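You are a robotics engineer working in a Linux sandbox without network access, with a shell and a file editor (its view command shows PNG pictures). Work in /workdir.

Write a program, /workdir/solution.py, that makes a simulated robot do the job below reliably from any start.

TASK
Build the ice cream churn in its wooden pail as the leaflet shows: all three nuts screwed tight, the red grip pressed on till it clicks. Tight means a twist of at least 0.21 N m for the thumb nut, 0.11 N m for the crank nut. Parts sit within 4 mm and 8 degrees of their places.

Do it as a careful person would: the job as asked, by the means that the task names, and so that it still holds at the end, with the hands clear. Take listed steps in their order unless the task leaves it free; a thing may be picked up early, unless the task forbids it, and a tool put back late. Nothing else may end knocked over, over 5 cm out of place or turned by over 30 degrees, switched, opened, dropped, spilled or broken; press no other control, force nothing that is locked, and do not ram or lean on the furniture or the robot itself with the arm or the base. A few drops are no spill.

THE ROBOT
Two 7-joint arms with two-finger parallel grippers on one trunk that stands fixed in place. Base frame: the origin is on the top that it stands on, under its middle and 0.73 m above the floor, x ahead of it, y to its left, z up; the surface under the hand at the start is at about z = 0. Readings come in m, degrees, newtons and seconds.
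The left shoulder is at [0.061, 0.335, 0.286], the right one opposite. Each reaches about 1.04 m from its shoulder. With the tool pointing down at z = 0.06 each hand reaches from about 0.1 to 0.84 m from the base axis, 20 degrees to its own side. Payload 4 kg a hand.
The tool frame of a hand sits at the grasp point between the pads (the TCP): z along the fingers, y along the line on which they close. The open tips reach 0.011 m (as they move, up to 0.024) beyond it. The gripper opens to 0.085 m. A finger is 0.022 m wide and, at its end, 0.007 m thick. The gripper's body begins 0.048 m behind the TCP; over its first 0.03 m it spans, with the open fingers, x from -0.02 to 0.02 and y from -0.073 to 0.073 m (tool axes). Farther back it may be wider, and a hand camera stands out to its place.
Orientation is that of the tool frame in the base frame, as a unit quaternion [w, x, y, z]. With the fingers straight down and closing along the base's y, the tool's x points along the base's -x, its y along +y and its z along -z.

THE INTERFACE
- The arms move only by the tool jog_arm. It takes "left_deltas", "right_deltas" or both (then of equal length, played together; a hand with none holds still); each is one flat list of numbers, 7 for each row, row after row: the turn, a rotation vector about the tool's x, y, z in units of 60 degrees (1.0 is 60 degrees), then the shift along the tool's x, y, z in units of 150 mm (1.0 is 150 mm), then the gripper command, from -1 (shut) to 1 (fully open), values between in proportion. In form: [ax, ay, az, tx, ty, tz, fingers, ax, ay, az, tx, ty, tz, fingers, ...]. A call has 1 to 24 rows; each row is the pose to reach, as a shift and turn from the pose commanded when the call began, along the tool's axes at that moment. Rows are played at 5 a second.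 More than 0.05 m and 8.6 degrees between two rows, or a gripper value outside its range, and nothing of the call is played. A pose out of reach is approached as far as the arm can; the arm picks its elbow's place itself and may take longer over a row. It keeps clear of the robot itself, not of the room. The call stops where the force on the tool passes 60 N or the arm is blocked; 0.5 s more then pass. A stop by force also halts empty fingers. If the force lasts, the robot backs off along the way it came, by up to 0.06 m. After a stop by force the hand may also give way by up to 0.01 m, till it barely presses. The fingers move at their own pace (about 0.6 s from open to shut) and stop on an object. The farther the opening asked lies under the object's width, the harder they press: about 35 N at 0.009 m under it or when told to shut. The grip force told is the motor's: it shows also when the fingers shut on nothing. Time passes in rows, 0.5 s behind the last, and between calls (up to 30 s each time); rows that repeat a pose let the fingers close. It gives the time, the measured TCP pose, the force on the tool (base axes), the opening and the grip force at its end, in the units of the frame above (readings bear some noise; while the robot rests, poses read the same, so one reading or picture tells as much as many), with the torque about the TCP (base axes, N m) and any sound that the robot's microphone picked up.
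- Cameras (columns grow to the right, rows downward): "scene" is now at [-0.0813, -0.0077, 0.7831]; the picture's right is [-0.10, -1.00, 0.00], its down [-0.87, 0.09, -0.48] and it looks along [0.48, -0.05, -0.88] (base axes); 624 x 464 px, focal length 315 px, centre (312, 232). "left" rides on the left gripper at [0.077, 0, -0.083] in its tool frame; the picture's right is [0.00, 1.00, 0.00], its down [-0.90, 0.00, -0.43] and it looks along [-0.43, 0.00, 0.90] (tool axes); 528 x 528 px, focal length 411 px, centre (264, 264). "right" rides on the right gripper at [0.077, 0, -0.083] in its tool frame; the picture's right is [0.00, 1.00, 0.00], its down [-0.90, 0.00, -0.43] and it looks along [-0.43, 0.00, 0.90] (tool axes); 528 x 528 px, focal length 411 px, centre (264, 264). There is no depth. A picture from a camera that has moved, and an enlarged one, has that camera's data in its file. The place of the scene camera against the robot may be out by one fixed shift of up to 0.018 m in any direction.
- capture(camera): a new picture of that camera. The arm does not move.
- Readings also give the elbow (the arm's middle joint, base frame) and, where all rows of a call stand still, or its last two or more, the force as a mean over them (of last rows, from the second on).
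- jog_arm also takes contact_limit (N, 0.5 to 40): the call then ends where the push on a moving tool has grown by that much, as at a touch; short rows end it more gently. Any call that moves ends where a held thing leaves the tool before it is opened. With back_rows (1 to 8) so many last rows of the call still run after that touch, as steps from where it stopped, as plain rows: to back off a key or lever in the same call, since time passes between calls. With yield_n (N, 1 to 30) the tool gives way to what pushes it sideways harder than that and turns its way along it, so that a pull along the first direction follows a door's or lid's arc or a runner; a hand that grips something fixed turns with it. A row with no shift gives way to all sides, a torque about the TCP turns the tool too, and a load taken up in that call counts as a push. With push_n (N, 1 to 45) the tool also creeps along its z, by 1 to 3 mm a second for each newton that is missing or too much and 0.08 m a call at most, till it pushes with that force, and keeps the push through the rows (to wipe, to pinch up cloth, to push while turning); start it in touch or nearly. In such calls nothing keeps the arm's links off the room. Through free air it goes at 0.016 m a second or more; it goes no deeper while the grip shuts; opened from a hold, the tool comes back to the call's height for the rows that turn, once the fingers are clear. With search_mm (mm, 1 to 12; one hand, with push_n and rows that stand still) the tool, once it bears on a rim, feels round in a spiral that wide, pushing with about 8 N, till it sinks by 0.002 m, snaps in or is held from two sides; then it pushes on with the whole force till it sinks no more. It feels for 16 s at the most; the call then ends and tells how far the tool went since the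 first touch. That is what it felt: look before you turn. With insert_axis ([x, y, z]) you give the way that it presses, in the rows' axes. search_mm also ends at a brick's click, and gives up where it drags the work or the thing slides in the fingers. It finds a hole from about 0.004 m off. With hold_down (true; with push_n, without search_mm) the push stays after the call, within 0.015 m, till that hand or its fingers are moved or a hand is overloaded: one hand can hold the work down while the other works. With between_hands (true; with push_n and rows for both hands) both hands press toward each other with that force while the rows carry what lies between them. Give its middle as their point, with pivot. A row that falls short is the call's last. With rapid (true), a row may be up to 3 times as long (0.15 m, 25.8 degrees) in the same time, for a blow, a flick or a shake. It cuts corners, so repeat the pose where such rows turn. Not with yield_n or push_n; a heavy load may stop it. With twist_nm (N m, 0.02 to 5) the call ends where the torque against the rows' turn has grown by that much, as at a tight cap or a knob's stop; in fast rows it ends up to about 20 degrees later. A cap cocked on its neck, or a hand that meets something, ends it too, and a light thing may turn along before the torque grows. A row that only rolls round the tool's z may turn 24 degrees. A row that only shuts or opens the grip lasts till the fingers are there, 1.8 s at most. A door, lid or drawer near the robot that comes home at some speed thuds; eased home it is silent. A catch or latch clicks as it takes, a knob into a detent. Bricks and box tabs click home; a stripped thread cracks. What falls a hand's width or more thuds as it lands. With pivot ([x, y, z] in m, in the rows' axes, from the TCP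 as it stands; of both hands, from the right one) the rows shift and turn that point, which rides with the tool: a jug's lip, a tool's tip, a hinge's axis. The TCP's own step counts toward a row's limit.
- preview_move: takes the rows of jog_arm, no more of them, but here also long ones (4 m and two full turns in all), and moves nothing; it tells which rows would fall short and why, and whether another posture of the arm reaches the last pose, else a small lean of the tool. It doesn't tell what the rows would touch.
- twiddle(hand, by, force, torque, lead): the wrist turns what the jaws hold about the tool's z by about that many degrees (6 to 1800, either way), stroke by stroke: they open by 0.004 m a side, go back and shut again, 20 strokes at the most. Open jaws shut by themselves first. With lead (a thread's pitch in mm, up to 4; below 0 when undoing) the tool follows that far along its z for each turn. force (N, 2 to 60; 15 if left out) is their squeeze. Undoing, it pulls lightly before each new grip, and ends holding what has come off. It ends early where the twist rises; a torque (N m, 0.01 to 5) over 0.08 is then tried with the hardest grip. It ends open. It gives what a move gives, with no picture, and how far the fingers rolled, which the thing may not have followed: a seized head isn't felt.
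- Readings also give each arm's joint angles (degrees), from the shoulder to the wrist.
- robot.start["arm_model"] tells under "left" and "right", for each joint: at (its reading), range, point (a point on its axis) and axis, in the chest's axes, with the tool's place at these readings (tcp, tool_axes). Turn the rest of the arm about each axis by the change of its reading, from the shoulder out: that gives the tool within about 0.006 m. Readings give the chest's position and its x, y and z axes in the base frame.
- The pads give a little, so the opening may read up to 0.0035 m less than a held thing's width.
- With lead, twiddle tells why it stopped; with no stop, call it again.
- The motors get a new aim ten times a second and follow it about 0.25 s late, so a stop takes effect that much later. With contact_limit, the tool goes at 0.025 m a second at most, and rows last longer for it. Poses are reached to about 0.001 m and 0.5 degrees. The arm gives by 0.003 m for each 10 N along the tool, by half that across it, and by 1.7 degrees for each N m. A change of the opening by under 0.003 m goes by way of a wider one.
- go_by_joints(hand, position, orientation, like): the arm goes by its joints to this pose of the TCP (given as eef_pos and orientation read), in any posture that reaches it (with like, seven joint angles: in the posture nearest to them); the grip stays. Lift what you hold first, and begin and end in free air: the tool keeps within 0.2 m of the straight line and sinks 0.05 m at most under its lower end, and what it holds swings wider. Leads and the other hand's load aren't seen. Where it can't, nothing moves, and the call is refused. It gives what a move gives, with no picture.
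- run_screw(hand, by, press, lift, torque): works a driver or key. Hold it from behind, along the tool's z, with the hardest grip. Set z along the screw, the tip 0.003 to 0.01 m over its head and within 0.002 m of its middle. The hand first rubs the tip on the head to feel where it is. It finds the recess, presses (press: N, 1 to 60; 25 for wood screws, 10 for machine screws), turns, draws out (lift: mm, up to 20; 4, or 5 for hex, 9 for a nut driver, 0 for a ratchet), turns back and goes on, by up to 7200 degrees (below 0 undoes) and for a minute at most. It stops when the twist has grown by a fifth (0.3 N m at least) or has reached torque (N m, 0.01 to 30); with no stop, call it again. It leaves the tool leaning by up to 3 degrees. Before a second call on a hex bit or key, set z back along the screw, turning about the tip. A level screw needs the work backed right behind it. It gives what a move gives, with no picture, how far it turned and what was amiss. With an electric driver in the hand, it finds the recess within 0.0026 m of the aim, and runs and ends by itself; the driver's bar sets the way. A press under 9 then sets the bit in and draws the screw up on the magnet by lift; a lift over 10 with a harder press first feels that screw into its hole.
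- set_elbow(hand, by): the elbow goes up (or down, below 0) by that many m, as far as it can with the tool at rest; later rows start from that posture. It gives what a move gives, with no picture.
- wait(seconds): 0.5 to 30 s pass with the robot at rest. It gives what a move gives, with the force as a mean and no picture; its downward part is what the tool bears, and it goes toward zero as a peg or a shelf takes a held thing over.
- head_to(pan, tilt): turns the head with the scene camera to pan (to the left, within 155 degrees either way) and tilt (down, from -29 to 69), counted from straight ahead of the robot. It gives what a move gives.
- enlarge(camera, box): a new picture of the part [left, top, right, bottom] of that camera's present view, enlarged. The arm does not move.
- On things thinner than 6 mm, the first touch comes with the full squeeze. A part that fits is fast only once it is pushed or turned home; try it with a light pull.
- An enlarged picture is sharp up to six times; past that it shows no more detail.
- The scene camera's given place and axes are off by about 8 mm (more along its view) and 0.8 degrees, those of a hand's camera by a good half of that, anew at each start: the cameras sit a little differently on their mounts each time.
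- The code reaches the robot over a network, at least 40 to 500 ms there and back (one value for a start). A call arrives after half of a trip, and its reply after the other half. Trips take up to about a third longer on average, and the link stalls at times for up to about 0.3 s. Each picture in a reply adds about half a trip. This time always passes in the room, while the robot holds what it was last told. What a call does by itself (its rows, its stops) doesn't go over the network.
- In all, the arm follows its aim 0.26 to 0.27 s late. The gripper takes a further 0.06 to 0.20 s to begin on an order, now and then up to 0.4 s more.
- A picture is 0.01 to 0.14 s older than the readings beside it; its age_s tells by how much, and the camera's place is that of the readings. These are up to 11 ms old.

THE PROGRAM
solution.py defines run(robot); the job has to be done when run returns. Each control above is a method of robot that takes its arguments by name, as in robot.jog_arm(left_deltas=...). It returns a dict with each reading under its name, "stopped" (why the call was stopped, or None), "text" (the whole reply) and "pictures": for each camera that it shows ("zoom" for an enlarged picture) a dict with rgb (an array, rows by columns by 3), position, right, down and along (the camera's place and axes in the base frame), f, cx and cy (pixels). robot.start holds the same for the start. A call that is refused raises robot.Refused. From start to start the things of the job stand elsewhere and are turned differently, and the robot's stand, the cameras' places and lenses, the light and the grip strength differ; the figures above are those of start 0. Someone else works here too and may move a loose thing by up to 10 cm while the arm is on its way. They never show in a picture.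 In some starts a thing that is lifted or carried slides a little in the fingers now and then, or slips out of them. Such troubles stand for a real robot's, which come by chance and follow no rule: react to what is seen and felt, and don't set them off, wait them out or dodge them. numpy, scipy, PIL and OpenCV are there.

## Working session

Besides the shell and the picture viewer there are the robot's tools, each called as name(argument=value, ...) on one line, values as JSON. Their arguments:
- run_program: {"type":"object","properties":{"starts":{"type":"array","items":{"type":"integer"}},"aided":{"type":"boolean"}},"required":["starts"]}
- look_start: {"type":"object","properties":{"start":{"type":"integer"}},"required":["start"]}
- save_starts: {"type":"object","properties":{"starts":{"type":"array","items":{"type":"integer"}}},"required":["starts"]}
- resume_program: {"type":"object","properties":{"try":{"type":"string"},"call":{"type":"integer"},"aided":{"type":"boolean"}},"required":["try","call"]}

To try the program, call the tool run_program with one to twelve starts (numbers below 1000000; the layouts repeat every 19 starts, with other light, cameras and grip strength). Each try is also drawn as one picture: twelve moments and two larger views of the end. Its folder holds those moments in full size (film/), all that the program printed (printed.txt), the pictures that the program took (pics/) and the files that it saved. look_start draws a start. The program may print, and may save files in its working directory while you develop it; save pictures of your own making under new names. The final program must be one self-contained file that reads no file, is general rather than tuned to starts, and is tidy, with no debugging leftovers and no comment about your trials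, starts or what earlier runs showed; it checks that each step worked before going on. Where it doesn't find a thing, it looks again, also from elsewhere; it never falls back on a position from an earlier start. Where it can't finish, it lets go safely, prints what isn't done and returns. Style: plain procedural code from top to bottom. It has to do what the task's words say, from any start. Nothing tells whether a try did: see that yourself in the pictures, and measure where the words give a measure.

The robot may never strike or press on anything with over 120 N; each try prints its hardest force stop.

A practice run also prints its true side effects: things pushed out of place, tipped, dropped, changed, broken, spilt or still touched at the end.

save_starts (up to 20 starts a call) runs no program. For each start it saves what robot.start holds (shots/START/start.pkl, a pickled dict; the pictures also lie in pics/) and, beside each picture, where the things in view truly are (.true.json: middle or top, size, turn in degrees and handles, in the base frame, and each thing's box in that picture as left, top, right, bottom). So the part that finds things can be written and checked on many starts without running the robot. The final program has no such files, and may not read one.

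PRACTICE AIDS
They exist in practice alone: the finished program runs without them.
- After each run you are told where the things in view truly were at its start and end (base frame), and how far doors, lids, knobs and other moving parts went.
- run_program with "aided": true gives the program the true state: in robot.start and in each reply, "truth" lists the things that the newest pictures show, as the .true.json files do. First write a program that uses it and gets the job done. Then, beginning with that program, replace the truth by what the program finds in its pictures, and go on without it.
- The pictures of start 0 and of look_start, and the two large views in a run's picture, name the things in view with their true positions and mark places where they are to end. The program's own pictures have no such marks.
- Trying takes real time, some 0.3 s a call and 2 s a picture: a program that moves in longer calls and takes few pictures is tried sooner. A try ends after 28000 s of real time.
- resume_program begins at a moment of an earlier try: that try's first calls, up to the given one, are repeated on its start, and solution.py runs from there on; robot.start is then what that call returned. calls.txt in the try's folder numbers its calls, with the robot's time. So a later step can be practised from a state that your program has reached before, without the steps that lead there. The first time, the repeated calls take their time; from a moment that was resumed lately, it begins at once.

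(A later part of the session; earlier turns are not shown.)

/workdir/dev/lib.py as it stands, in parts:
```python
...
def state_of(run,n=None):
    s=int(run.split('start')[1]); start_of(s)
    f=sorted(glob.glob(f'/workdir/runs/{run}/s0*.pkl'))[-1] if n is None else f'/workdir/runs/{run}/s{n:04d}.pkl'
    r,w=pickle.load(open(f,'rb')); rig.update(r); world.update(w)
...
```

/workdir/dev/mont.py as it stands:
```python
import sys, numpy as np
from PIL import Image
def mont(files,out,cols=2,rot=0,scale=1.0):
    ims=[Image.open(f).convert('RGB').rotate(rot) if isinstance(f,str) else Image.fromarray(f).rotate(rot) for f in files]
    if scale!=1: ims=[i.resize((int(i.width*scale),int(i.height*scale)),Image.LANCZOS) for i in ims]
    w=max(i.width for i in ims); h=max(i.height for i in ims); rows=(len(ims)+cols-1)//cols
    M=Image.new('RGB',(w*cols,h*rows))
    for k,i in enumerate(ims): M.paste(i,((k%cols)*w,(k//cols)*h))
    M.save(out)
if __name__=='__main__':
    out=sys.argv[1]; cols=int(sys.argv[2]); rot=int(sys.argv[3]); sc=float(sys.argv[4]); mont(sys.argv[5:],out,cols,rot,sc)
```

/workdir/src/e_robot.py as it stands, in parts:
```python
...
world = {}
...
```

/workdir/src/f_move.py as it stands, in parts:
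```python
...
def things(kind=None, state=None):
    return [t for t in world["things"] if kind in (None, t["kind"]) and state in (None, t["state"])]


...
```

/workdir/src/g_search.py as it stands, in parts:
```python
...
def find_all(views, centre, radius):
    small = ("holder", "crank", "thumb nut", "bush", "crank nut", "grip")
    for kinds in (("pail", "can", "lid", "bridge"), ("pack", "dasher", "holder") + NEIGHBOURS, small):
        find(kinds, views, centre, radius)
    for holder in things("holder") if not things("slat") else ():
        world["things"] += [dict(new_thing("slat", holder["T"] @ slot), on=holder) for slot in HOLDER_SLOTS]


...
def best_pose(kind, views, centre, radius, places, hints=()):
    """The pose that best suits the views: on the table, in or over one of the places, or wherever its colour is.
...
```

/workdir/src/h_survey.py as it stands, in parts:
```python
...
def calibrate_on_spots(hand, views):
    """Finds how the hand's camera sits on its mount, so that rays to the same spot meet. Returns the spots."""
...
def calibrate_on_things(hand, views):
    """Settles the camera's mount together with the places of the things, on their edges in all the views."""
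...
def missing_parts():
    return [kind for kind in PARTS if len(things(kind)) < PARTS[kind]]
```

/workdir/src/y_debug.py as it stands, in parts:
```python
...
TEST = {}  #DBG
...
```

run_program(starts=[78,94,77,79,82,84,85,86,88,91,92,93], aided=true)

```text
start 78: the program ran to its end; ended at 1432 s after 605 calls; force stops 0; side effects: none; picture: runs/036_start78/film.png
truly, at the start (base frame, m): churn pail middle [0.268, -0.297, 0.089], turned -170.0 degrees; freezer pack middle [0.37, 0.099, 0.048], turned -47.0 degrees; freezer pack middle [0.467, -0.2, 0.048], turned -11.0 degrees; freezer pack middle [0.476, -0.313, 0.048], turned 25.0 degrees; freezer pack middle [0.429, -0.443, 0.048], turned -81.0 degrees; freezer pack middle [0.5, -0.002, 0.048], turned -101.0 degrees; freezer pack middle [0.494, -0.468, 0.048], turned -56.0 degrees; scraper slat middle [0.41, 0.027, 0.054], turned -10.0 degrees; scraper slat middle [0.403, -0.013, 0.054], turned -10.0 degrees; churn can middle [0.289, -0.042, 0.054], turned 15.0 degrees; churn dasher middle [0.469, -0.123, 0.093], turned -88.0 degrees; can lid middle [0.325, -0.624, 0.014], turned -58.0 degrees; churn bridge middle [0.334, -0.508, 0.008], turned -1.0 degrees; bearing bush middle [0.612, 0.065, 0.01], turned -123.0 degrees; thumb nut middle [0.299, 0.064, 0.009], turned 138.0 degrees; thumb nut middle [0.173, 0.101, 0.009], turned 62.0 degrees
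truly, at the end (base frame, m): churn pail middle [0.311, -0.295, 0.089], turned -146.0 degrees; freezer pack middle [0.34, -0.236, 0.06], turned 155.0 degrees; freezer pack middle [0.376, -0.291, 0.06], turned -84.0 degrees; freezer pack middle [0.282, -0.354, 0.06], turned -26.0 degrees; freezer pack middle [0.247, -0.299, 0.06], turned -86.0 degrees; freezer pack middle [0.347, -0.35, 0.06], turned -146.0 degrees; freezer pack middle [0.275, -0.241, 0.06], turned 35.0 degrees; churn can middle [0.312, -0.295, 0.066], turned 36.0 degrees; churn dasher middle [0.312, -0.294, 0.109], turned -149.0 degrees; can lid middle [0.312, -0.294, 0.126], turned -5.0 degrees; churn bridge middle [0.312, -0.295, 0.158], turned 34.0 degrees; bearing bush middle [0.312, -0.294, 0.163], turned -162.0 degrees; churn crank middle [0.338, -0.276, 0.194], turned 35.0 degrees; thumb nut middle [0.394, -0.238, 0.174], turned 77.0 degrees; thumb nut middle [0.228, -0.352, 0.174], turned -44.0 degrees; crank nut middle [0.312, -0.293, 0.2], turned 48.0 degrees
The churn is built.

start 94: the program ran to its end; ended at 1990 s after 730 calls; force stops 0; side effects: none; picture: runs/036_start94/film.png
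truly, at the start (base frame, m): churn pail middle [0.219, -0.474, 0.089], turned 178.0 degrees; freezer pack middle [0.323, -0.126, 0.048], turned -137.0 degrees; freezer pack middle [0.571, -0.805, 0.048], turned 68.0 degrees; freezer pack middle [0.513, -0.687, 0.048], turned 78.0 degrees; freezer pack middle [0.346, -0.25, 0.048], turned 155.0 degrees; freezer pack middle [0.375, -0.433, 0.048], turned -113.0 degrees; freezer pack middle [0.476, -0.462, 0.048], turned -117.0 degrees; scraper slat middle [0.545, -0.196, 0.054], turned -3.0 degrees; scraper slat middle [0.543, -0.235, 0.054], turned -3.0 degrees; churn can middle [0.188, -0.292, 0.054], turned 8.0 degrees; churn dasher middle [0.465, -0.325, 0.093], turned -90.0 degrees; can lid middle [0.298, -0.767, 0.014], turned -68.0 degrees; churn bridge middle [0.457, -0.655, 0.008], turned -89.0 degrees; bearing bush middle [0.197, -0.138, 0.01], turned -97.0 degrees; churn crank middle [0.105, -0.708, 0.023], turned -81.0 degrees; thumb nut middle [0.323, -0.328, 0.009], turned 161.0 degrees
truly, at the end (base frame, m): churn pail middle [0.229, -0.492, 0.089], turned -173.0 degrees; freezer pack middle [0.221, -0.427, 0.06], turned -173.0 degrees; freezer pack middle [0.281, -0.452, 0.06], turned 125.0 degrees; freezer pack middle [0.238, -0.556, 0.06], turned -172.0 degrees; freezer pack middle [0.177, -0.532, 0.06], turned 126.0 degrees; freezer pack middle [0.17, -0.467, 0.06], turned -112.0 degrees; scraper slat middle [0.199, -0.495, 0.066], turned -177.0 degrees; scraper slat middle [0.261, -0.491, 0.066], turned 3.0 degrees; churn can middle [0.229, -0.492, 0.066], turned 4.0 degrees; churn dasher middle [0.231, -0.493, 0.109], turned 4.0 degrees; can lid middle [0.23, -0.492, 0.126], turned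 -53.0 degrees; churn bridge middle [0.23, -0.492, 0.158], turned 7.0 degrees; bearing bush middle [0.23, -0.492, 0.163], turned 165.0 degrees; churn crank middle [0.2, -0.496, 0.194], turned -173.0 degrees; thumb nut middle [0.129, -0.504, 0.174], turned 75.0 degrees; thumb nut middle [0.329, -0.479, 0.174], turned 121.0 degrees
The churn is built.

start 77: the program did not end by itself; ended at 90 s after 30 calls; force stops 0; side effects: none; picture: runs/036_start77/film.png
truly, at the start (base frame, m): churn pail middle [0.336, -0.101, 0.089], turned -90.0 degrees; freezer pack middle [0.483, -0.026, 0.048], turned -94.0 degrees; freezer pack middle [0.475, -0.079, 0.048], turned -173.0 degrees; freezer pack middle [0.479, 0.043, 0.048], turned 42.0 degrees; freezer pack middle [0.494, -0.155, 0.048], turned -140.0 degrees; freezer pack middle [0.502, -0.43, 0.048], turned 136.0 degrees; freezer pack middle [0.49, -0.228, 0.048], turned -69.0 degrees; scraper slat middle [0.37, 0.283, 0.054], turned -22.0 degrees; scraper slat middle [0.355, 0.246, 0.054], turned -22.0 degrees; churn can middle [0.28, 0.132, 0.054], turned -160.0 degrees; churn dasher middle [0.515, 0.197, 0.093], turned -44.0 degrees; can lid middle [0.309, -0.384, 0.014], turned -96.0 degrees; churn bridge middle [0.335, -0.26, 0.008], turned 3.0 degrees; bearing bush middle [0.412, 0.091, 0.01], turned 124.0 degrees; churn crank middle [0.187, -0.355, 0.023], turned -47.0 degrees; thumb nut middle [0.165, 0.016, 0.009], turned -171.0 degrees
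truly, at the end (base frame, m): churn pail middle [0.336, -0.101, 0.089], turned -90.0 degrees; freezer pack middle [0.483, -0.026, 0.048], turned -94.0 degrees; freezer pack middle [0.475, -0.079, 0.048], turned -173.0 degrees; freezer pack middle [0.479, 0.043, 0.048], turned 42.0 degrees; freezer pack middle [0.494, -0.155, 0.048], turned -140.0 degrees; freezer pack middle [0.502, -0.43, 0.048], turned 136.0 degrees; freezer pack middle [0.49, -0.228, 0.048], turned -69.0 degrees; scraper slat middle [0.37, 0.283, 0.054], turned -22.0 degrees; scraper slat middle [0.355, 0.246, 0.054], turned -22.0 degrees; churn can middle [0.28, 0.132, 0.054], turned -160.0 degrees; churn dasher middle [0.515, 0.197, 0.093], turned -44.0 degrees; can lid middle [0.309, -0.384, 0.014], turned -96.0 degrees; churn bridge middle [0.335, -0.26, 0.008], turned 3.0 degrees; bearing bush middle [0.412, 0.091, 0.01], turned 124.0 degrees; churn crank middle [0.187, -0.355, 0.023], turned -47.0 degrees; thumb nut middle [0.165, 0.016, 0.009], turned -171.0 degrees

start 79: the program ran to its end; ended at 1527 s after 601 calls; force stops 0; side effects: none; picture: runs/036_start79/film.png
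truly, at the start (base frame, m): churn pail middle [0.346, -0.109, 0.089], turned -88.0 degrees; freezer pack middle [0.378, 0.111, 0.048], turned -152.0 degrees; freezer pack middle [0.465, -0.37, 0.048], turned 9.0 degrees; freezer pack middle [0.152, -0.024, 0.048], turned -102.0 degrees; freezer pack middle [0.511, -0.017, 0.048], turned -80.0 degrees; freezer pack middle [0.496, -0.132, 0.048], turned -70.0 degrees; freezer pack middle [0.543, -0.366, 0.048], turned 0.0 degrees; scraper slat middle [0.397, 0.211, 0.054], turned 0.0 degrees; scraper slat middle [0.397, 0.171, 0.054], turned 0.0 degrees; churn can middle [0.239, 0.115, 0.054], turned -128.0 degrees; churn dasher middle [0.476, 0.079, 0.093], turned -78.0 degrees; can lid middle [0.247, -0.424, 0.014], turned 91.0 degrees; churn bridge middle [0.399, -0.28, 0.008], turned -3.0 degrees; bearing bush middle [0.52, 0.223, 0.01], turned -64.0 degrees; thumb nut middle [0.44, 0.276, 0.009], turned 98.0 degrees; thumb nut middle [0.108, 0.141, 0.009], turned 98.0 degrees
truly, at the end (base frame, m): churn pail middle [0.346, -0.109, 0.089], turned -88.0 degrees; freezer pack middle [0.381, -0.165, 0.06], turned -150.0 degrees; freezer pack middle [0.281, -0.11, 0.06], turned 92.0 degrees; freezer pack middle [0.376, -0.052, 0.06], turned 153.0 degrees; freezer pack middle [0.412, -0.106, 0.06], turned 92.0 degrees; freezer pack middle [0.311, -0.054, 0.06], turned -147.0 degrees; freezer pack middle [0.316, -0.166, 0.06], turned -28.0 degrees; scraper slat middle [0.348, -0.139, 0.066], turned -87.0 degrees; scraper slat middle [0.345, -0.076, 0.066], turned 93.0 degrees; churn can middle [0.346, -0.109, 0.066], turned -141.0 degrees; churn dasher middle [0.346, -0.107, 0.109], turned -87.0 degrees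; can lid middle [0.346, -0.108, 0.126], turned 129.0 degrees; churn bridge middle [0.346, -0.109, 0.158], turned 92.0 degrees; bearing bush middle [0.346, -0.108, 0.163], turned -77.0 degrees; churn crank middle [0.349, -0.138, 0.195], turned -84.0 degrees; thumb nut middle [0.342, -0.008, 0.174], turned 68.0 degrees
The churn is built.

start 82: the program did not end by itself; ended at 86 s after 30 calls; force stops 0; side effects: none; picture: runs/036_start82/film.png
truly, at the start (base frame, m): churn pail middle [0.33, -0.3, 0.089], turned -90.0 degrees; freezer pack middle [0.515, -0.13, 0.048], turned 93.0 degrees; freezer pack middle [0.465, -0.403, 0.048], turned -158.0 degrees; freezer pack middle [0.288, -0.559, 0.048], turned 28.0 degrees; freezer pack middle [0.491, -0.212, 0.048], turned -87.0 degrees; freezer pack middle [0.485, -0.279, 0.048], turned -82.0 degrees; freezer pack middle [0.448, -0.183, 0.048], turned -79.0 degrees; scraper slat middle [0.424, 0.033, 0.054], turned 13.0 degrees; scraper slat middle [0.433, -0.006, 0.054], turned 13.0 degrees; churn can middle [0.305, -0.08, 0.054], turned 151.0 degrees; churn dasher middle [0.574, 0.004, 0.093], turned -56.0 degrees; can lid middle [0.479, -0.612, 0.014], turned 54.0 degrees; churn bridge middle [0.302, -0.462, 0.008], turned -7.0 degrees; bearing bush middle [0.131, -0.037, 0.01], turned -111.0 degrees; churn crank middle [0.163, -0.325, 0.023], turned -141.0 degrees; thumb nut middle [0.408, -0.089, 0.009], turned 145.0 degrees
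truly, at the end (base frame, m): churn pail middle [0.33, -0.3, 0.089], turned -90.0 degrees; freezer pack middle [0.515, -0.13, 0.048], turned 93.0 degrees; freezer pack middle [0.288, -0.559, 0.048], turned 28.0 degrees; freezer pack middle [0.491, -0.212, 0.048], turned -87.0 degrees; freezer pack middle [0.485, -0.279, 0.048], turned -82.0 degrees; freezer pack middle [0.448, -0.183, 0.048], turned -79.0 degrees; scraper slat middle [0.424, 0.033, 0.054], turned 13.0 degrees; scraper slat middle [0.433, -0.006, 0.054], turned 13.0 degrees; churn can middle [0.305, -0.08, 0.054], turned 151.0 degrees; churn dasher middle [0.574, 0.004, 0.093], turned -56.0 degrees; can lid middle [0.479, -0.612, 0.014], turned 54.0 degrees; churn bridge middle [0.302, -0.462, 0.008], turned -7.0 degrees; bearing bush middle [0.131, -0.037, 0.01], turned -111.0 degrees; churn crank middle [0.163, -0.325, 0.023], turned -141.0 degrees; thumb nut middle [0.408, -0.089, 0.009], turned 145.0 degrees; thumb nut middle [0.09, -0.187, 0.009], turned 38.0 degrees

start 84: the program ran to its end; ended at 1251 s after 484 calls; force stops 0; side effects: none; picture: runs/036_start84/film.png
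truly, at the start (base frame, m): churn pail middle [0.341, -0.41, 0.089], turned -91.0 degrees; freezer pack middle [0.303, -0.033, 0.048], turned 108.0 degrees; freezer pack middle [0.481, -0.455, 0.048], turned -105.0 degrees; freezer pack middle [0.216, -0.437, 0.048], turned -92.0 degrees; freezer pack middle [0.498, -0.059, 0.048], turned -49.0 degrees; freezer pack middle [0.156, -0.478, 0.048], turned 12.0 degrees; freezer pack middle [0.485, -0.356, 0.048], turned 96.0 degrees; scraper slat middle [0.392, -0.097, 0.054], turned 24.0 degrees; scraper slat middle [0.408, -0.133, 0.054], turned 24.0 degrees; churn can middle [0.286, -0.18, 0.054], turned 170.0 degrees; churn dasher middle [0.44, -0.225, 0.093], turned -92.0 degrees; can lid middle [0.498, -0.74, 0.014], turned 49.0 degrees; churn bridge middle [0.178, -0.647, 0.008], turned 175.0 degrees; bearing bush middle [0.145, -0.05, 0.01], turned -168.0 degrees; churn crank middle [0.164, -0.745, 0.023], turned -100.0 degrees; thumb nut middle [0.128, -0.229, 0.009], turned -133.0 degrees
truly, at the end (base frame, m): churn pail middle [0.341, -0.41, 0.089], turned -91.0 degrees; freezer pack middle [0.31, -0.353, 0.06], turned 28.0 degrees; freezer pack middle [0.276, -0.41, 0.06], turned -90.0 degrees; freezer pack middle [0.375, -0.355, 0.06], turned -32.0 degrees; freezer pack middle [0.308, -0.465, 0.06], turned 149.0 degrees; churn can middle [0.34, -0.409, 0.066], turned 124.0 degrees; churn dasher middle [0.341, -0.409, 0.109], turned -15.0 degrees; can lid middle [0.34, -0.409, 0.126], turned 79.0 degrees; churn bridge middle [0.341, -0.409, 0.158], turned 89.0 degrees; bearing bush middle [0.157, -0.064, 0.012], turned -173.0 degrees; churn crank middle [0.164, -0.745, 0.023], turned -100.0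 degrees; thumb nut middle [0.339, -0.511, 0.174], turned 113.0 degrees; thumb nut middle [0.342, -0.309, 0.174], turned -68.0 degrees; crank nut middle [0.364, -0.631, 0.012], turned 2.0 degrees; lolly mould middle [0.28, 0.06, 0.038], turned -90.0 degrees; lolly mould middle [0.28, 0.14, 0.038], turned -90.0 degrees
Not finished (the bush is not properly between the fingers): bush not in place, crank not in place, crank nut not in place, grip not in place, crank nut not tight, grip not pressed on

start 85: the program did not end by itself; ended at 77 s after 30 calls; force stops 0; side effects: none; picture: runs/036_start85/film.png
truly, at the start (base frame, m): churn pail middle [0.333, -0.206, 0.089], turned -88.0 degrees; freezer pack middle [0.488, -0.118, 0.048], turned -124.0 degrees; freezer pack middle [0.502, 0.064, 0.048], turned -136.0 degrees; freezer pack middle [0.198, -0.267, 0.048], turned 49.0 degrees; freezer pack middle [0.488, -0.205, 0.048], turned -51.0 degrees; freezer pack middle [0.626, -0.392, 0.048], turned -152.0 degrees; freezer pack middle [0.605, -0.482, 0.048], turned -32.0 degrees; scraper slat middle [0.431, 0.148, 0.054], turned -4.0 degrees; scraper slat middle [0.428, 0.108, 0.054], turned -4.0 degrees; churn can middle [0.342, -0.004, 0.054], turned -85.0 degrees; churn dasher middle [0.465, -0.025, 0.093], turned -90.0 degrees; can lid middle [0.437, -0.53, 0.014], turned -176.0 degrees; churn bridge middle [0.288, -0.382, 0.008], turned -2.0 degrees; bearing bush middle [0.279, 0.103, 0.01], turned -101.0 degrees; churn crank middle [0.258, -0.536, 0.023], turned -99.0 degrees; thumb nut middle [0.183, 0.064, 0.009], turned -84.0 degrees
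truly, at the end (base frame, m): churn pail middle [0.333, -0.206, 0.089], turned -88.0 degrees; freezer pack middle [0.488, -0.118, 0.048], turned -124.0 degrees; freezer pack middle [0.502, 0.064, 0.048], turned -136.0 degrees; freezer pack middle [0.198, -0.267, 0.048], turned 49.0 degrees; freezer pack middle [0.488, -0.205, 0.048], turned -51.0 degrees; freezer pack middle [0.626, -0.392, 0.048], turned -152.0 degrees; freezer pack middle [0.605, -0.482, 0.048], turned -32.0 degrees; scraper slat middle [0.431, 0.148, 0.054], turned -4.0 degrees; scraper slat middle [0.428, 0.108, 0.054], turned -4.0 degrees; churn can middle [0.342, -0.004, 0.054], turned -85.0 degrees; churn dasher middle [0.465, -0.025, 0.093], turned -90.0 degrees; can lid middle [0.437, -0.53, 0.014], turned -176.0 degrees; churn bridge middle [0.288, -0.382, 0.008], turned -2.0 degrees; bearing bush middle [0.279, 0.103, 0.01], turned -101.0 degrees; churn crank middle [0.258, -0.536, 0.023], turned -99.0 degrees; thumb nut middle [0.183, 0.064, 0.009], turned -84.0 degrees

start 86: the program ran to its end; ended at 1250 s after 396 calls; force stops 0; side effects: none; picture: runs/036_start86/film.png
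truly, at the start (base frame, m): churn pail middle [0.272, -0.058, 0.089], turned -88.0 degrees; freezer pack middle [0.461, 0.235, 0.048], turned -12.0 degrees; freezer pack middle [0.421, 0.033, 0.048], turned -108.0 degrees; freezer pack middle [0.394, -0.049, 0.048], turned -87.0 degrees; freezer pack middle [0.47, 0.026, 0.048], turned -90.0 degrees; freezer pack middle [0.46, -0.237, 0.048], turned -96.0 degrees; freezer pack middle [0.397, -0.313, 0.048], turned -8.0 degrees; scraper slat middle [0.369, 0.289, 0.054], turned 21.0 degrees; scraper slat middle [0.383, 0.251, 0.054], turned 21.0 degrees; churn can middle [0.209, 0.16, 0.054], turned -90.0 degrees; churn dasher middle [0.358, 0.145, 0.093], turned 130.0 degrees; can lid middle [0.29, -0.337, 0.014], turned -77.0 degrees; churn bridge middle [0.289, -0.211, 0.008], turned 1.0 degrees; bearing bush middle [0.123, -0.056, 0.01], turned 128.0 degrees; churn crank middle [0.165, -0.289, 0.023], turned -33.0 degrees; thumb nut middle [0.3, 0.306, 0.009], turned 87.0 degrees
truly, at the end (base frame, m): churn pail middle [0.272, -0.057, 0.089], turned -89.0 degrees; freezer pack middle [0.305, -0.113, 0.06], turned -149.0 degrees; freezer pack middle [0.239, 0.0, 0.06], turned -149.0 degrees; freezer pack middle [0.303, 0.0, 0.06], turned -30.0 degrees; freezer pack middle [0.338, -0.055, 0.06], turned -88.0 degrees; freezer pack middle [0.207, -0.057, 0.06], turned -89.0 degrees; freezer pack middle [0.241, -0.115, 0.06], turned -27.0 degrees; churn can middle [0.273, -0.056, 0.066], turned -88.0 degrees; churn dasher middle [0.273, -0.057, 0.109], turned -128.0 degrees; can lid middle [0.272, -0.057, 0.126], turned -25.0 degrees; churn bridge middle [0.273, -0.057, 0.158], turned 91.0 degrees; bearing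 bush middle [0.123, -0.056, 0.01], turned 128.0 degrees; churn crank middle [0.165, -0.289, 0.023], turned -33.0 degrees; thumb nut middle [0.272, 0.397, 0.009], turned 94.0 degrees; thumb nut middle [0.274, -0.158, 0.182], turned 24.0 degrees; crank nut middle [0.437, -0.137, 0.012], turned -120.0 degrees
Not finished (the thumb nut cannot be reached): thumb nut not in place, bush not in place, crank not in place, crank nut not in place, grip not in place, thumb nut not tight, crank nut not tight, grip not pressed on

start 88: the program ran to its end; ended at 1529 s after 594 calls; force stops 0; side effects: none; picture: runs/036_start88/film.png
truly, at the start (base frame, m): churn pail middle [0.33, -0.2, 0.089], turned -90.0 degrees; freezer pack middle [0.362, 0.1, 0.048], turned 156.0 degrees; freezer pack middle [0.451, -0.139, 0.048], turned -91.0 degrees; freezer pack middle [0.198, -0.22, 0.048], turned -143.0 degrees; freezer pack middle [0.515, -0.188, 0.048], turned -83.0 degrees; freezer pack middle [0.457, -0.263, 0.048], turned 99.0 degrees; freezer pack middle [0.52, -0.276, 0.048], turned -90.0 degrees; scraper slat middle [0.483, 0.118, 0.054], turned -15.0 degrees; scraper slat middle [0.473, 0.08, 0.054], turned -15.0 degrees; churn can middle [0.33, 0.006, 0.054], turned 94.0 degrees; churn dasher middle [0.458, -0.011, 0.093], turned -92.0 degrees; can lid middle [0.246, -0.514, 0.014], turned -95.0 degrees; churn bridge middle [0.339, -0.35, 0.008], turned 0.0 degrees; bearing bush middle [0.564, 0.08, 0.01], turned 38.0 degrees; churn crank middle [0.368, -0.43, 0.023], turned 95.0 degrees; thumb nut middle [0.245, 0.032, 0.009], turned 97.0 degrees
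truly, at the end (base frame, m): churn pail middle [0.33, -0.2, 0.089], turned -90.0 degrees; freezer pack middle [0.362, -0.257, 0.06], turned -150.0 degrees; freezer pack middle [0.362, -0.144, 0.06], turned 149.0 degrees; freezer pack middle [0.395, -0.2, 0.06], turned -90.0 degrees; freezer pack middle [0.265, -0.199, 0.06], turned -90.0 degrees; freezer pack middle [0.297, -0.256, 0.06], turned -30.0 degrees; freezer pack middle [0.297, -0.143, 0.06], turned -151.0 degrees; scraper slat middle [0.331, -0.234, 0.066], turned -90.0 degrees; scraper slat middle [0.331, -0.171, 0.066], turned 90.0 degrees; churn can middle [0.33, -0.201, 0.066], turned 109.0 degrees; churn dasher middle [0.331, -0.202, 0.109], turned -90.0 degrees; can lid middle [0.331, -0.202, 0.126], turned -26.0 degrees; churn bridge middle [0.33, -0.201, 0.158], turned 90.0 degrees; bearing bush middle [0.331, -0.202, 0.163], turned 15.0 degrees; churn crank middle [0.331, -0.172, 0.195], turned 90.0 degrees; thumb nut middle [0.33, -0.301, 0.174], turned 20.0 degrees
The churn is built.

start 91: the program ran to its end; ended at 1743 s after 715 calls; force stops 0; side effects: none; picture: runs/036_start91/film.png
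truly, at the start (base frame, m): churn pail middle [0.272, -0.257, 0.089], turned -91.0 degrees; freezer pack middle [0.403, -0.245, 0.048], turned 116.0 degrees; freezer pack middle [0.412, -0.471, 0.048], turned 27.0 degrees; freezer pack middle [0.459, -0.386, 0.048], turned 157.0 degrees; freezer pack middle [0.439, -0.187, 0.048], turned -2.0 degrees; freezer pack middle [0.445, -0.31, 0.048], turned -48.0 degrees; freezer pack middle [0.539, -0.534, 0.048], turned -103.0 degrees; scraper slat middle [0.248, 0.107, 0.054], turned 14.0 degrees; scraper slat middle [0.258, 0.068, 0.054], turned 14.0 degrees; churn can middle [0.081, -0.117, 0.054], turned -7.0 degrees; churn dasher middle [0.403, -0.076, 0.093], turned -83.0 degrees; can lid middle [0.309, -0.598, 0.014], turned -88.0 degrees; churn bridge middle [0.3, -0.41, 0.008], turned 0.0 degrees; bearing bush middle [0.399, 0.024, 0.01], turned 18.0 degrees; thumb nut middle [0.462, 0.111, 0.009], turned 4.0 degrees; thumb nut middle [0.114, 0.099, 0.009], turned -91.0 degrees
truly, at the end (base frame, m): churn pail middle [0.271, -0.259, 0.089], turned -91.0 degrees; freezer pack middle [0.337, -0.26, 0.06], turned 88.0 degrees; freezer pack middle [0.304, -0.316, 0.06], turned 30.0 degrees; freezer pack middle [0.241, -0.202, 0.06], turned -150.0 degrees; freezer pack middle [0.207, -0.258, 0.06], turned 89.0 degrees; freezer pack middle [0.238, -0.315, 0.06], turned -31.0 degrees; freezer pack middle [0.305, -0.204, 0.06], turned -31.0 degrees; churn can middle [0.272, -0.259, 0.066], turned -72.0 degrees; churn dasher middle [0.272, -0.258, 0.109], turned -91.0 degrees; can lid middle [0.272, -0.259, 0.126], turned -25.0 degrees; churn bridge middle [0.271, -0.259, 0.158], turned 89.0 degrees; bearing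 bush middle [0.272, -0.259, 0.163], turned 6.0 degrees; churn crank middle [0.272, -0.288, 0.195], turned -91.0 degrees; thumb nut middle [0.269, -0.36, 0.174], turned -76.0 degrees; thumb nut middle [0.273, -0.158, 0.174], turned -78.0 degrees; crank nut middle [0.272, -0.258, 0.199], turned 83.0 degrees
The churn is built.

start 92: the program ran to its end; ended at 1450 s after 593 calls; force stops 0; side effects: none; picture: runs/036_start92/film.png
truly, at the start (base frame, m): churn pail middle [0.336, -0.105, 0.089], turned -91.0 degrees; freezer pack middle [0.462, -0.143, 0.048], turned -106.0 degrees; freezer pack middle [0.185, -0.03, 0.048], turned 24.0 degrees; freezer pack middle [0.325, 0.146, 0.048], turned -6.0 degrees; freezer pack middle [0.485, -0.032, 0.048], turned 44.0 degrees; freezer pack middle [0.508, -0.104, 0.048], turned -93.0 degrees; freezer pack middle [0.529, -0.366, 0.048], turned 176.0 degrees; scraper slat middle [0.402, 0.203, 0.054], turned 27.0 degrees; scraper slat middle [0.42, 0.167, 0.054], turned 27.0 degrees; churn can middle [0.21, 0.103, 0.054], turned -73.0 degrees; churn dasher middle [0.465, 0.075, 0.093], turned -90.0 degrees; can lid middle [0.38, -0.384, 0.014], turned -59.0 degrees; churn bridge middle [0.35, -0.26, 0.008], turned 0.0 degrees; bearing bush middle [0.255, 0.212, 0.01], turned 64.0 degrees; churn crank middle [0.187, -0.42, 0.023], turned -113.0 degrees; thumb nut middle [0.174, 0.219, 0.009], turned 142.0 degrees
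truly, at the end (base frame, m): churn pail middle [0.336, -0.104, 0.089], turned -91.0 degrees; freezer pack middle [0.371, -0.048, 0.06], turned 150.0 degrees; freezer pack middle [0.368, -0.161, 0.06], turned 28.0 degrees; freezer pack middle [0.305, -0.047, 0.06], turned 30.0 degrees; freezer pack middle [0.271, -0.104, 0.06], turned 88.0 degrees; freezer pack middle [0.303, -0.161, 0.06], turned 149.0 degrees; scraper slat middle [0.335, -0.133, 0.066], turned -93.0 degrees; scraper slat middle [0.338, -0.071, 0.066], turned 87.0 degrees; churn can middle [0.337, -0.104, 0.066], turned -88.0 degrees; churn dasher middle [0.337, -0.103, 0.109], turned -93.0 degrees; can lid middle [0.337, -0.103, 0.126], turned -8.0 degrees; churn bridge middle [0.336, -0.104, 0.158], turned 89.0 degrees; bearing bush middle [0.337, -0.103, 0.163], turned 14.0 degrees; churn crank middle [0.335, -0.133, 0.195], turned -93.0 degrees; thumb nut middle [0.338, -0.003, 0.174], turned 97.0 degrees; thumb nut middle [0.334, -0.205, 0.174], turned -33.0 degrees
The churn is built.

start 93: the program ran to its end; ended at 1387 s after 583 calls; force stops 0; side effects: none; picture: runs/036_start93/film.png
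truly, at the start (base frame, m): churn pail middle [0.229, -0.123, 0.089], turned 180.0 degrees; freezer pack middle [0.163, 0.043, 0.048], turned -37.0 degrees; freezer pack middle [0.383, 0.026, 0.048], turned 17.0 degrees; freezer pack middle [0.501, -0.252, 0.048], turned 84.0 degrees; freezer pack middle [0.457, -0.098, 0.048], turned -57.0 degrees; freezer pack middle [0.508, -0.033, 0.048], turned -105.0 degrees; freezer pack middle [0.446, -0.183, 0.048], turned -34.0 degrees; scraper slat middle [0.529, 0.217, 0.054], turned -20.0 degrees; scraper slat middle [0.515, 0.179, 0.054], turned -20.0 degrees; churn can middle [0.325, 0.14, 0.054], turned -88.0 degrees; churn dasher middle [0.473, 0.065, 0.093], turned 3.0 degrees; can lid middle [0.433, -0.399, 0.014], turned -21.0 degrees; churn bridge middle [0.35, -0.26, 0.008], turned 0.0 degrees; bearing bush middle [0.444, 0.227, 0.01], turned 101.0 degrees; churn crank middle [0.282, -0.451, 0.023], turned 13.0 degrees; thumb nut middle [0.105, 0.249, 0.009], turned -77.0 degrees
truly, at the end (base frame, m): churn pail middle [0.229, -0.123, 0.089], turned 179.0 degrees; freezer pack middle [0.172, -0.155, 0.06], turned -62.0 degrees; freezer pack middle [0.286, -0.092, 0.06], turned -61.0 degrees; freezer pack middle [0.284, -0.158, 0.06], turned 58.0 degrees; freezer pack middle [0.231, -0.059, 0.06], turned -1.0 degrees; freezer pack middle [0.228, -0.188, 0.06], turned 178.0 degrees; freezer pack middle [0.173, -0.09, 0.06], turned 59.0 degrees; scraper slat middle [0.26, -0.124, 0.066], turned 178.0 degrees; scraper slat middle [0.197, -0.123, 0.066], turned 178.0 degrees; churn can middle [0.229, -0.123, 0.066], turned -179.0 degrees; churn dasher middle [0.229, -0.123, 0.109], turned 178.0 degrees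; can lid middle [0.229, -0.124, 0.126], turned 43.0 degrees; churn bridge middle [0.229, -0.124, 0.158], turned -1.0 degrees; bearing bush middle [0.229, -0.124, 0.163], turned 92.0 degrees; churn crank middle [0.26, -0.125, 0.194], turned -2.0 degrees; thumb nut middle [0.33, -0.126, 0.174], turned 8.0 degrees
The churn is built.
```

```bash
cd /workdir; for s in 77 82 85; do echo == $s; tail -8 runs/036_start$s/printed.txt | cut -c1-200; tail -3 runs/036_start$s/log.txt | cut -c1-200; done; for s in 78 94 79 84 86 88 91 92 93; do echo == $s; dev/tl 036_start$s 170; done
```

```text
== 77
[30 89s] mount change right [0.16 0.43 0.09] [ 0.079 -0.023 -0.025] 91 0.9
[30 89s] leaflet [ 0.5437 -0.1014] 0.0 0.398 291
[30 89s] STATE survey
== 82
[18 58s]   refit pail v 14 [-0.03  0.3 ] 0.2 sup 0.72 seen 0.99
[19 64s] leg right [  53.   -0.   -0.   92.    1.   88. -100.] [ 36.   0. -17.  92.   1.  88. -99.]
[30 85s] mount right [-0.89  2.16  4.21] [ 0.177  0.36  -0.098] 953 0.00027
== 85
[18 54s]   turn pail v 14 0
[18 54s]   refit pail v 14 [-0.52  0.02] 0.2 sup 0.76 seen 0.85
[30 76s] mount right [ -1.13   3.82 -16.85] [-0.411 -0.349 -0.272] 807 0.00028
== 78
[19 54s] turn pail v 15 0
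[105 267s] SLID
[121 304s] SLID
   after [233 528s] PLAN bridge right 1.2
[239 539s] TROUBLE the bridge is not where it was
[246 547s] hint bridge 1.0 [ 333.6 -420.2 0. ] [178.7 0. 0. ]
[252 568s] close bridge v 248 0.99 [ 334. -420.3 0. ] [-1.3 0. 0. ]
[252 568s] FOUND bridge loose [ 334. -420.3 0. ] [-1.3 0. 0. ]
[252 568s] PLAN bridge right 3.4
[449 1084s] turn dasher v 445 0
[563 1351s] turn crank v 563 -3
[575 1379s] turn crank v 575 3
[587 1396s] turn crank v 587 0
== 94
[19 61s] turn pail v 15 0
[57 189s] SLID
[150 416s] SLID
[155 427s] SLID
[177 473s] SLID
[181 499s] SLID
   after [159 438s] PLAN dasher right 1.7
[184 522s] TROUBLE the dasher does not go in
[191 540s] FOUND dasher loose [ 464.8 -325.6 0. ] [90. 0. 0.]
[199 554s] PLAN dasher right 1.7
[214 589s] SLID
[217 594s] SLID
[221 615s] SLID
   after [199 554s] PLAN dasher right 1.7
[224 638s] TROUBLE the dasher does not go in
[231 657s] FOUND dasher loose [ 460.7 -326.5 0. ] [92.3 0. 0. ]
   after [199 554s] PLAN dasher right 1.7
[232 657s] TROUBLE the dasher is not where it was
[239 668s] hint dasher 0.91 [ 445.9 -332.3 0. ] [99.2 0. 0. ]
[245 712s] close dasher v 241 0.97 [ 445.9 -332.2 0. ] [99.3 0. 0. ]
[245 712s] FOUND dasher loose [ 445.9 -332.2 0. ] [99.3 0. 0. ]
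[245 712s] PLAN dasher right 1.6
   after [355 965s] PLAN thumb nut right
[519 1478s] TROUBLE the thumb nut does not tighten
[551 1535s] PLAN bush right 3.2
[575 1600s] turn dasher v 571 0
[689 1902s] turn crank v 689 3
[701 1932s] turn crank v 701 12
[713 1953s] turn crank v 713 0
== 79
[17 56s] turn pail v 13 0
[39 134s] SLID
[41 136s] SLID
[55 168s] SLID
[88 241s] SLID
   after [107 291s] PLAN pack right 4.5
[114 307s] TROUBLE the pack is not properly between the fingers
[122 317s] hint pack 0.8 [129.9 5.9 8.6] [167.6 0.7 88.3]
[129 348s] close pack v 125 0.91 [129.8 5.9 10.3] [167.8 0. 90. ]
[129 348s] FOUND pack loose [129.8 5.9 10.3] [167.8 0. 90. ]
[129 348s] PLAN pack right 12.1
[141 387s] SLID
[145 397s] FOUND pack loose [ 459.2 -406.6 0. ] [180. 0. 0.]
[157 424s] SLID
[175 461s] SLID
[453 1176s] turn dasher v 449 0
[571 1468s] turn crank v 571 -3
[583 1494s] turn crank v 583 3
== 84
[18 54s] turn pail v 14 0
[56 165s] SLID
[71 202s] SLID
[104 273s] SLID
[226 540s] SLID
   after [386 1000s] PLAN bush right 3.3
[393 1033s] TROUBLE the bush is not properly between the fingers
[401 1044s] hint bush 0.89 [148.9 -58.6 8.1] [-77.3 65.2 0. ]
[407 1066s] close bush v 403 0.97 [148.6 -58.8 8.1] [-77. 65.2 0. ]
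[407 1066s] FOUND bush loose [148.6 -58.8 8.1] [103. -65.2 -0. ]
[407 1066s] PLAN bush right 9.7
   after [407 1066s] PLAN bush right 9.7
[413 1092s] TROUBLE the bush is not properly between the fingers
[419 1105s] FOUND bush loose [148.2 -58.1 8.1] [102.8 -65.2 -0. ]
[427 1118s] PLAN bush right 9.6
   after [427 1118s] PLAN bush right 9.6
[434 1140s] TROUBLE the bush is not properly between the fingers
[440 1153s] FOUND bush loose [149.4 -56.7 8.1] [111.4 -65.2 -0. ]
[448 1168s] PLAN bush right 9.3
   after [448 1168s] PLAN bush right 9.3
[455 1189s] TROUBLE the bush is not properly between the fingers
[461 1201s] FOUND bush loose [151.6 -55.7 8.1] [119.4 -65.2 -0. ]
[469 1215s] PLAN bush right 8.7
   after [469 1215s] PLAN bush right 8.7
[476 1236s] TROUBLE the bush is not properly between the fingers
[482 1248s] FOUND bush loose [151.2 -56. 8.1] [119.7 -65.2 -0. ]
== 86
[19 61s] turn pail v 15 0
[43 144s] SLID
   after [47 154s] PLAN pack right 2.5
[55 188s] TROUBLE the pack is not properly between the fingers
[62 198s] hint pack 0.81 [217.3 -57.5 25.7] [-83.4 -1. 8.2]
[68 228s] close pack v 64 0.9 [217.1 -58.2 23.5] [-83.1 -1.1 8.4]
[68 228s] FOUND pack loose [217.1 -58.2 23.5] [-83.1 -1.1 8.4]
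[68 228s] PLAN pack right 4.1
[110 352s] SLID
[138 446s] SLID
   after [204 624s] PLAN slat right 5.2
[212 654s] TROUBLE the slat is not properly between the fingers
   after [204 624s] PLAN slat right 5.2
[217 663s] TROUBLE go_by_joints was refused: it found no way there; nothing moved
[224 677s] hint slat 0.26 [ 261.5 -146.1 79.8] [-155.8 -18. 1.1]
[233 697s] hint slat 0.57 [372.1 277.6 91.6] [ -14.8 5.7 -169.9]
[241 725s] close slat v 237 0.99 [369.7 289.8 8. ] [21.6 0. 0. ]
[241 725s] FOUND slat loose [369.7 289.8 8. ] [21.6 0. 0. ]
[241 725s] PLAN slat right 5.3
   after [307 961s] PLAN thumb nut right
[315 1009s] TROUBLE the thumb nut is not where it was
   after [307 961s] PLAN thumb nut right
[318 1015s] TROUBLE go_by_joints was refused: it found no way there; nothing moved
   after [307 961s] PLAN thumb nut right
[319 1017s] TROUBLE the right hand has no place to look from
   after [307 961s] PLAN thumb nut right
[320 1021s] TROUBLE the right hand has no place to look from
[327 1036s] hint thumb nut 0.16 [121.9 -54.8 18.2] [ 70. 0. 180.]
[336 1058s] hint thumb nut 0.31 [ 521.4 -161.2 155.5] [ 70.7 -58.4 -73.9]
[351 1106s] hint thumb nut 0.97 [273.3 398. 0. ] [0. 0. 0.]
[364 1154s] close thumb nut v 360 0.65 [273.6 396.2 0. ] [0. 0. 0.]
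[380 1193s] hint thumb nut 0.98 [273.2 397.9 0. ] [0. 0. 0.]
[387 1218s] close thumb nut v 383 0.7 [274.2 398.7 1.4] [172.4 1.4 -1.6]
[387 1218s] FOUND thumb nut loose [274.2 398.7 1.4] [42.5 -2.1 -0. ]
   after [307 961s] PLAN thumb nut right
[387 1218s] TROUBLE the thumb nut cannot be reached
== 88
[19 60s] turn pail v 15 0
[86 256s] SLID
[101 293s] SLID
   after [253 631s] PLAN thumb nut right
[334 864s] TROUBLE the thumb nut is not to be seen in its place
   after [253 631s] PLAN thumb nut right
[346 886s] TROUBLE the thumb nut is not to be seen in its place
[410 1088s] PLAN bush right 1.3
[432 1143s] turn dasher v 428 0
[546 1434s] turn crank v 546 0
[558 1462s] turn crank v 558 9
[570 1482s] turn crank v 570 0
== 91
[18 55s] turn pail v 14 0
[64 204s] SLID
[81 240s] SLID
[112 300s] SLID
   after [118 312s] PLAN pack right 4.4
[125 329s] TROUBLE the pack is not properly between the fingers
[133 339s] hint pack 0.82 [ 401.4 -243.1 0. ] [115.6 0. 0. ]
[139 365s] close pack v 135 0.94 [ 401.6 -243.1 0. ] [115.1 0. 0. ]
[139 365s] FOUND pack loose [ 401.6 -243.1 0. ] [115.1 0. 0. ]
[139 365s] PLAN pack right 4.5
[164 426s] SLID
   after [185 468s] PLAN slat right 4.9
[193 486s] TROUBLE the slat is not properly between the fingers
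[202 498s] hint slat 0.84 [259.1 68.5 8. ] [16.1 0. 0. ]
[209 525s] close slat v 205 0.99 [258.8 68.1 8. ] [15.3 0. 0. ]
[209 525s] FOUND slat loose [258.8 68.1 8. ] [15.3 0. 0. ]
[209 525s] PLAN slat right 4.8
   after [209 525s] PLAN slat right 4.8
[217 548s] TROUBLE the slat is not properly between the fingers
[226 559s] hint slat 0.84 [259.1 68.5 8. ] [14.9 0. 0. ]
[233 583s] close slat v 229 0.99 [259.3 68.1 8. ] [14. 0. 0.]
[233 583s] FOUND slat loose [259.3 68.1 8. ] [14. 0. 0.]
[233 583s] PLAN slat right 4.9
   after [312 746s] PLAN thumb nut right
[319 763s] TROUBLE the thumb nut is not properly between the fingers
[328 776s] hint thumb nut 0.98 [459.2 111.8 0. ] [0. 0. 0.]
[334 795s] close thumb nut v 330 0.96 [459.1 111.7 0. ] [0. 0. 0.]
[334 795s] FOUND thumb nut loose [459.1 111.7 0. ] [0. 0. 0.]
[334 795s] PLAN thumb nut right
   after [334 795s] PLAN thumb nut right
[341 816s] TROUBLE the thumb nut is not properly between the fingers
[349 825s] hint thumb nut 1.0 [462.5 109.8 0. ] [0. 0. 0.]
[355 844s] close thumb nut v 351 0.97 [462.5 109.5 0. ] [0. 0. 0.]
[355 844s] FOUND thumb nut loose [462.5 109.5 0. ] [0. 0. 0.]
[355 844s] PLAN thumb nut right
   after [377 888s] PLAN thumb nut right
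[385 905s] TROUBLE the thumb nut is not properly between the fingers
[394 918s] hint thumb nut 0.98 [118.8 96.1 0. ] [0. 0. 0.]
[401 934s] close thumb nut v 397 0.94 [118.8 95.8 0. ] [0. 0. 0.]
[401 934s] FOUND thumb nut loose [118.8 95.8 0. ] [0. 0. 0.]
[401 934s] PLAN thumb nut right
[555 1385s] turn dasher v 551 3
[572 1423s] SLID
[676 1669s] turn crank v 676 -3
[688 1694s] turn crank v 688 0
== 92
[19 59s] turn pail v 15 0
[72 202s] SLID
[74 204s] SLID
[89 238s] SLID
[119 301s] SLID
[216 502s] SLID
   after [236 546s] PLAN thumb nut right
[245 570s] TROUBLE : stopped: the held thing left the tool; the commanded pose is now the measured one
[253 580s] hint thumb nut 0.91 [317.2 67.2 25.7] [-103.1 -2.3 168.4]
[259 604s] close thumb nut v 255 0.95 [315.6 67.7 0. ] [0. 0. 0.]
[259 604s] FOUND thumb nut loose [315.6 67.7 0. ] [0. 0. 0.]
[259 604s] PLAN thumb nut right
[426 1073s] turn dasher v 422 0
[544 1357s] turn crank v 544 -6
[556 1383s] turn crank v 556 12
[568 1400s] turn crank v 568 0
== 93
[20 59s] turn pail v 16 0
[92 230s] SLID
[107 261s] SLID
[423 1040s] turn dasher v 419 0
[538 1311s] turn crank v 538 0
[550 1331s] turn crank v 550 6
[562 1347s] turn crank v 562 0
```

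```bash
cd /workdir && ls -la runs/036_start77 | head -20; cat runs/036_start77/printed.txt; tail -3 runs/036_start77/calls.txt; free -m; dmesg 2>/dev/null | tail -5; cat /sys/fs/cgroup/memory.max /sys/fs/cgroup/memory.peak /sys/fs/cgroup/memory.events 2>/dev/null; df -h /workdir | tail -1; for s in 77 82 85; do ls -la --time-style=full-iso runs/036_start$s/log.txt runs/036_start$s/film.png; done
```

```text
total 4092
drwxr-xr-x   4 agent agent    4096 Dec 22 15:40 .
drwxr-xr-x 108 agent agent    4096 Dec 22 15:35 ..
-rw-r--r--   1 agent agent     604 Jan  1  1970 calls.txt
drwxr-xr-x   2 agent agent    4096 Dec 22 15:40 film
-rw-r--r--   1 agent agent 1442165 Jan  1  1970 film.png
-rw-r--r--   1 agent agent     469 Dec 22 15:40 log.txt
drwxr-xr-x   2 agent agent    4096 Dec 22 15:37 pics
-rw-r--r--   1 agent agent       0 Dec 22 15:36 printed.txt
-rw-r--r--   1 agent agent 1369516 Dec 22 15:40 s0030.pkl
-rw-r--r--   1 agent agent  117853 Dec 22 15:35 solution.py
-rw-r--r--   1 agent agent   84784 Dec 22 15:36 v0004.pkl
-rw-r--r--   1 agent agent   90314 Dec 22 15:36 v0006.pkl
-rw-r--r--   1 agent agent   92267 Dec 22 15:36 v0008.pkl
-rw-r--r--   1 agent agent   92738 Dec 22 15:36 v0010.pkl
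-rw-r--r--   1 agent agent   87356 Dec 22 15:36 v0012.pkl
-rw-r--r--   1 agent agent   87551 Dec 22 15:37 v0014.pkl
-rw-r--r--   1 agent agent   76886 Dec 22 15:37 v0016.pkl
-rw-r--r--   1 agent agent   83497 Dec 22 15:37 v0018.pkl
-rw-r--r--   1 agent agent   82226 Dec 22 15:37 v0020.pkl
28 85.1 s capture
29 88.9 s go_by_joints
30 89.4 s capture
               total        used        free      shared  buff/cache   available
Mem:            3984         363        3446          13         403        3620
Swap:              0           0           0
/dev/vda        252G  3.6G   78G   5% /
-rw-r--r-- 1 agent agent 1442165 1970-01-01 00:00:00.000000000 +0000 runs/036_start77/film.png
-rw-r--r-- 1 agent agent     469 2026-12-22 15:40:19.682675342 +0000 runs/036_start77/log.txt
-rw-r--r-- 1 agent agent 1454977 1970-01-01 00:00:00.000000000 +0000 runs/036_start82/film.png
-rw-r--r-- 1 agent agent     437 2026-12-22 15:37:13.314666432 +0000 runs/036_start82/log.txt
-rw-r--r-- 1 agent agent 1534827 1970-01-01 00:00:00.000000000 +0000 runs/036_start85/film.png
-rw-r--r-- 1 agent agent     250 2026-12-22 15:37:33.846667414 +0000 runs/036_start85/log.txt
```

```bash
cd /workdir && cat > /tmp/t.py <<'E'
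exec(open('/workdir/dev/lib.py').read())
import resource,tracemalloc
def say(*a): pass
def mem(m): print(m,resource.getrusage(resource.RUSAGE_SELF).ru_maxrss//1024,'MB peak; traced',[x//2**20 for x in tracemalloc.get_traced_memory()],round(time.time()-t0),flush=True); tracemalloc.reset_peak()
t0=time.time(); tracemalloc.start(); mem('start')
run='036_start77'
state_of(run,30); vs=world['views']
for v in vs: v['rgb']=cv2.imdecode(v['rgb'],1) if v['rgb'].ndim<3 else v['rgb']
mem('loaded'); 
calibrate_on_spots('right',vs); mem('spots')
c=things('pail')[0]['T'][:3,3]; world['things']=things('pail'); TEST['props']=[]
find_all(vs,c,0.56); mem('find_all')
calibrate_on_things('right',vs); mem('cal')
print(missing_parts())
print(best_pose('thumb nut',vs,c,0.6,[])[0]); mem('best nut')
print(best_pose('pack',vs,c,0.7,[])[0]); mem('best pack')
print(best_pose('can',vs,c,0.7,[])[0]); mem('best can')
E
python3 /tmp/t.py
```

```text
start 95 MB peak; traced [0, 0] 0
loaded 112 MB peak; traced [14, 14] 0
spots 183 MB peak; traced [19, 21] 7
find_all 496 MB peak; traced [180, 357] 41
cal 496 MB peak; traced [180, 200] 44
['crank nut']
0.6034484714569639
best nut 729 MB peak; traced [180, 511] 68
0.06904628238555152
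best pack 808 MB peak; traced [180, 658] 96
0.4013224503223883
best can 808 MB peak; traced [180, 625] 146
```

```bash
cd /workdir && dev/lg 036_start91 'PLAN pack right 4.4' 150 | head -20; echo ...; dev/lg 036_start91 '\[185 ' 150 | head -12; echo ...; dev/lg 036_start91 '\[312 ' 150 | head -24; echo; dev/lg 036_start84 '\[386 ' 220 | head -40
```

```text
[118 312s] PLAN pack right 4.4 at [ 403. -244.2 0. ] [112.7 0. 0. ] grasp [-0. -0. 94.8] ypr [90. -0. 0.] to [ 337.6 -258.3 12. ] ypr [88.9 0. 0. ] (7
[121 319s] refit pack v 121 [ 0.08 -0.31] 2.1 sup 0.91 seen 1.0
[122 325s] lower 122 ends [-0.6 -0.2 -0.6] F [ 0.3 0.2 -0.5] False
[123 325s] refit pack v 123 [-0.77 -0.21] 0.4 sup 0.91 seen 1.0
[124 326s] closed gap 46.0 force 29.8 [-0.6 -0.3 0.1] [-0.1 0.2 -0.1]
[125 329s] TROUBLE the pack is not properly between the fingers
[125 329s] STATE trouble
[126 330s] < jog_arm {} stopped in row 2: the held thing left the tool; the commanded pose is now the measured one
[133 339s] refit pail v 129 [0.08 0.22] -0.2 sup 0.96 seen 0.52
[133 339s] refit bridge v 129 [-0.51 0.38] 0.1 sup 0.98 seen 0.69
[133 339s] refit dasher v 129 [-0.67 0.65] 0.2 sup 0.91 seen 0.92
[133 339s] refit pack v 129 [0.19 0.1 ] -1.4 sup 0.78 seen 0.76
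[133 339s] refit bush v 129 [-0.7 1. ] 0.0 sup 0.93 seen 0.66
[133 339s] hint pack 0.82 [ 401.4 -243.1 0. ] [115.6 0. 0. ]
[139 365s] close pack v 135 0.94 [ 401.6 -243.1 0. ] [115.1 0. 0. ]
[139 365s] FOUND pack loose [ 401.6 -243.1 0. ] [115.1 0. 0. ]
[139 365s] STATE seat
[139 365s] PLAN pack right 4.5 at [ 401.6 -243.1 0. ] [115.1 0. 0. ] grasp [-0. -0. 94.8] ypr [90. -0. 0.] to [ 337.6 -258.4 12. ] ypr [88.7 0. 0. ] (
[142 375s] refit pack v 142 [-0.17 -0.48] -0.8 sup 0.82 seen 1.0
[143 381s] lower 122 ends [ 0.1 0.1 -0.6] F [-0.4 -0.1 -0.5] False
...
...
awk: warning: escape sequence `\[' treated as plain `['
awk: cmd. line:1: (FILENAME=- FNR=1) fatal: invalid regexp: unbalanced [: /[185 /
awk: warning: escape sequence `\[' treated as plain `['
awk: cmd. line:1: (FILENAME=- FNR=1) fatal: invalid regexp: unbalanced [: /[312 /
awk: warning: escape sequence `\[' treated as plain `['
awk: cmd. line:1: (FILENAME=- FNR=1) fatal: invalid regexp: unbalanced [: /[386 /
```

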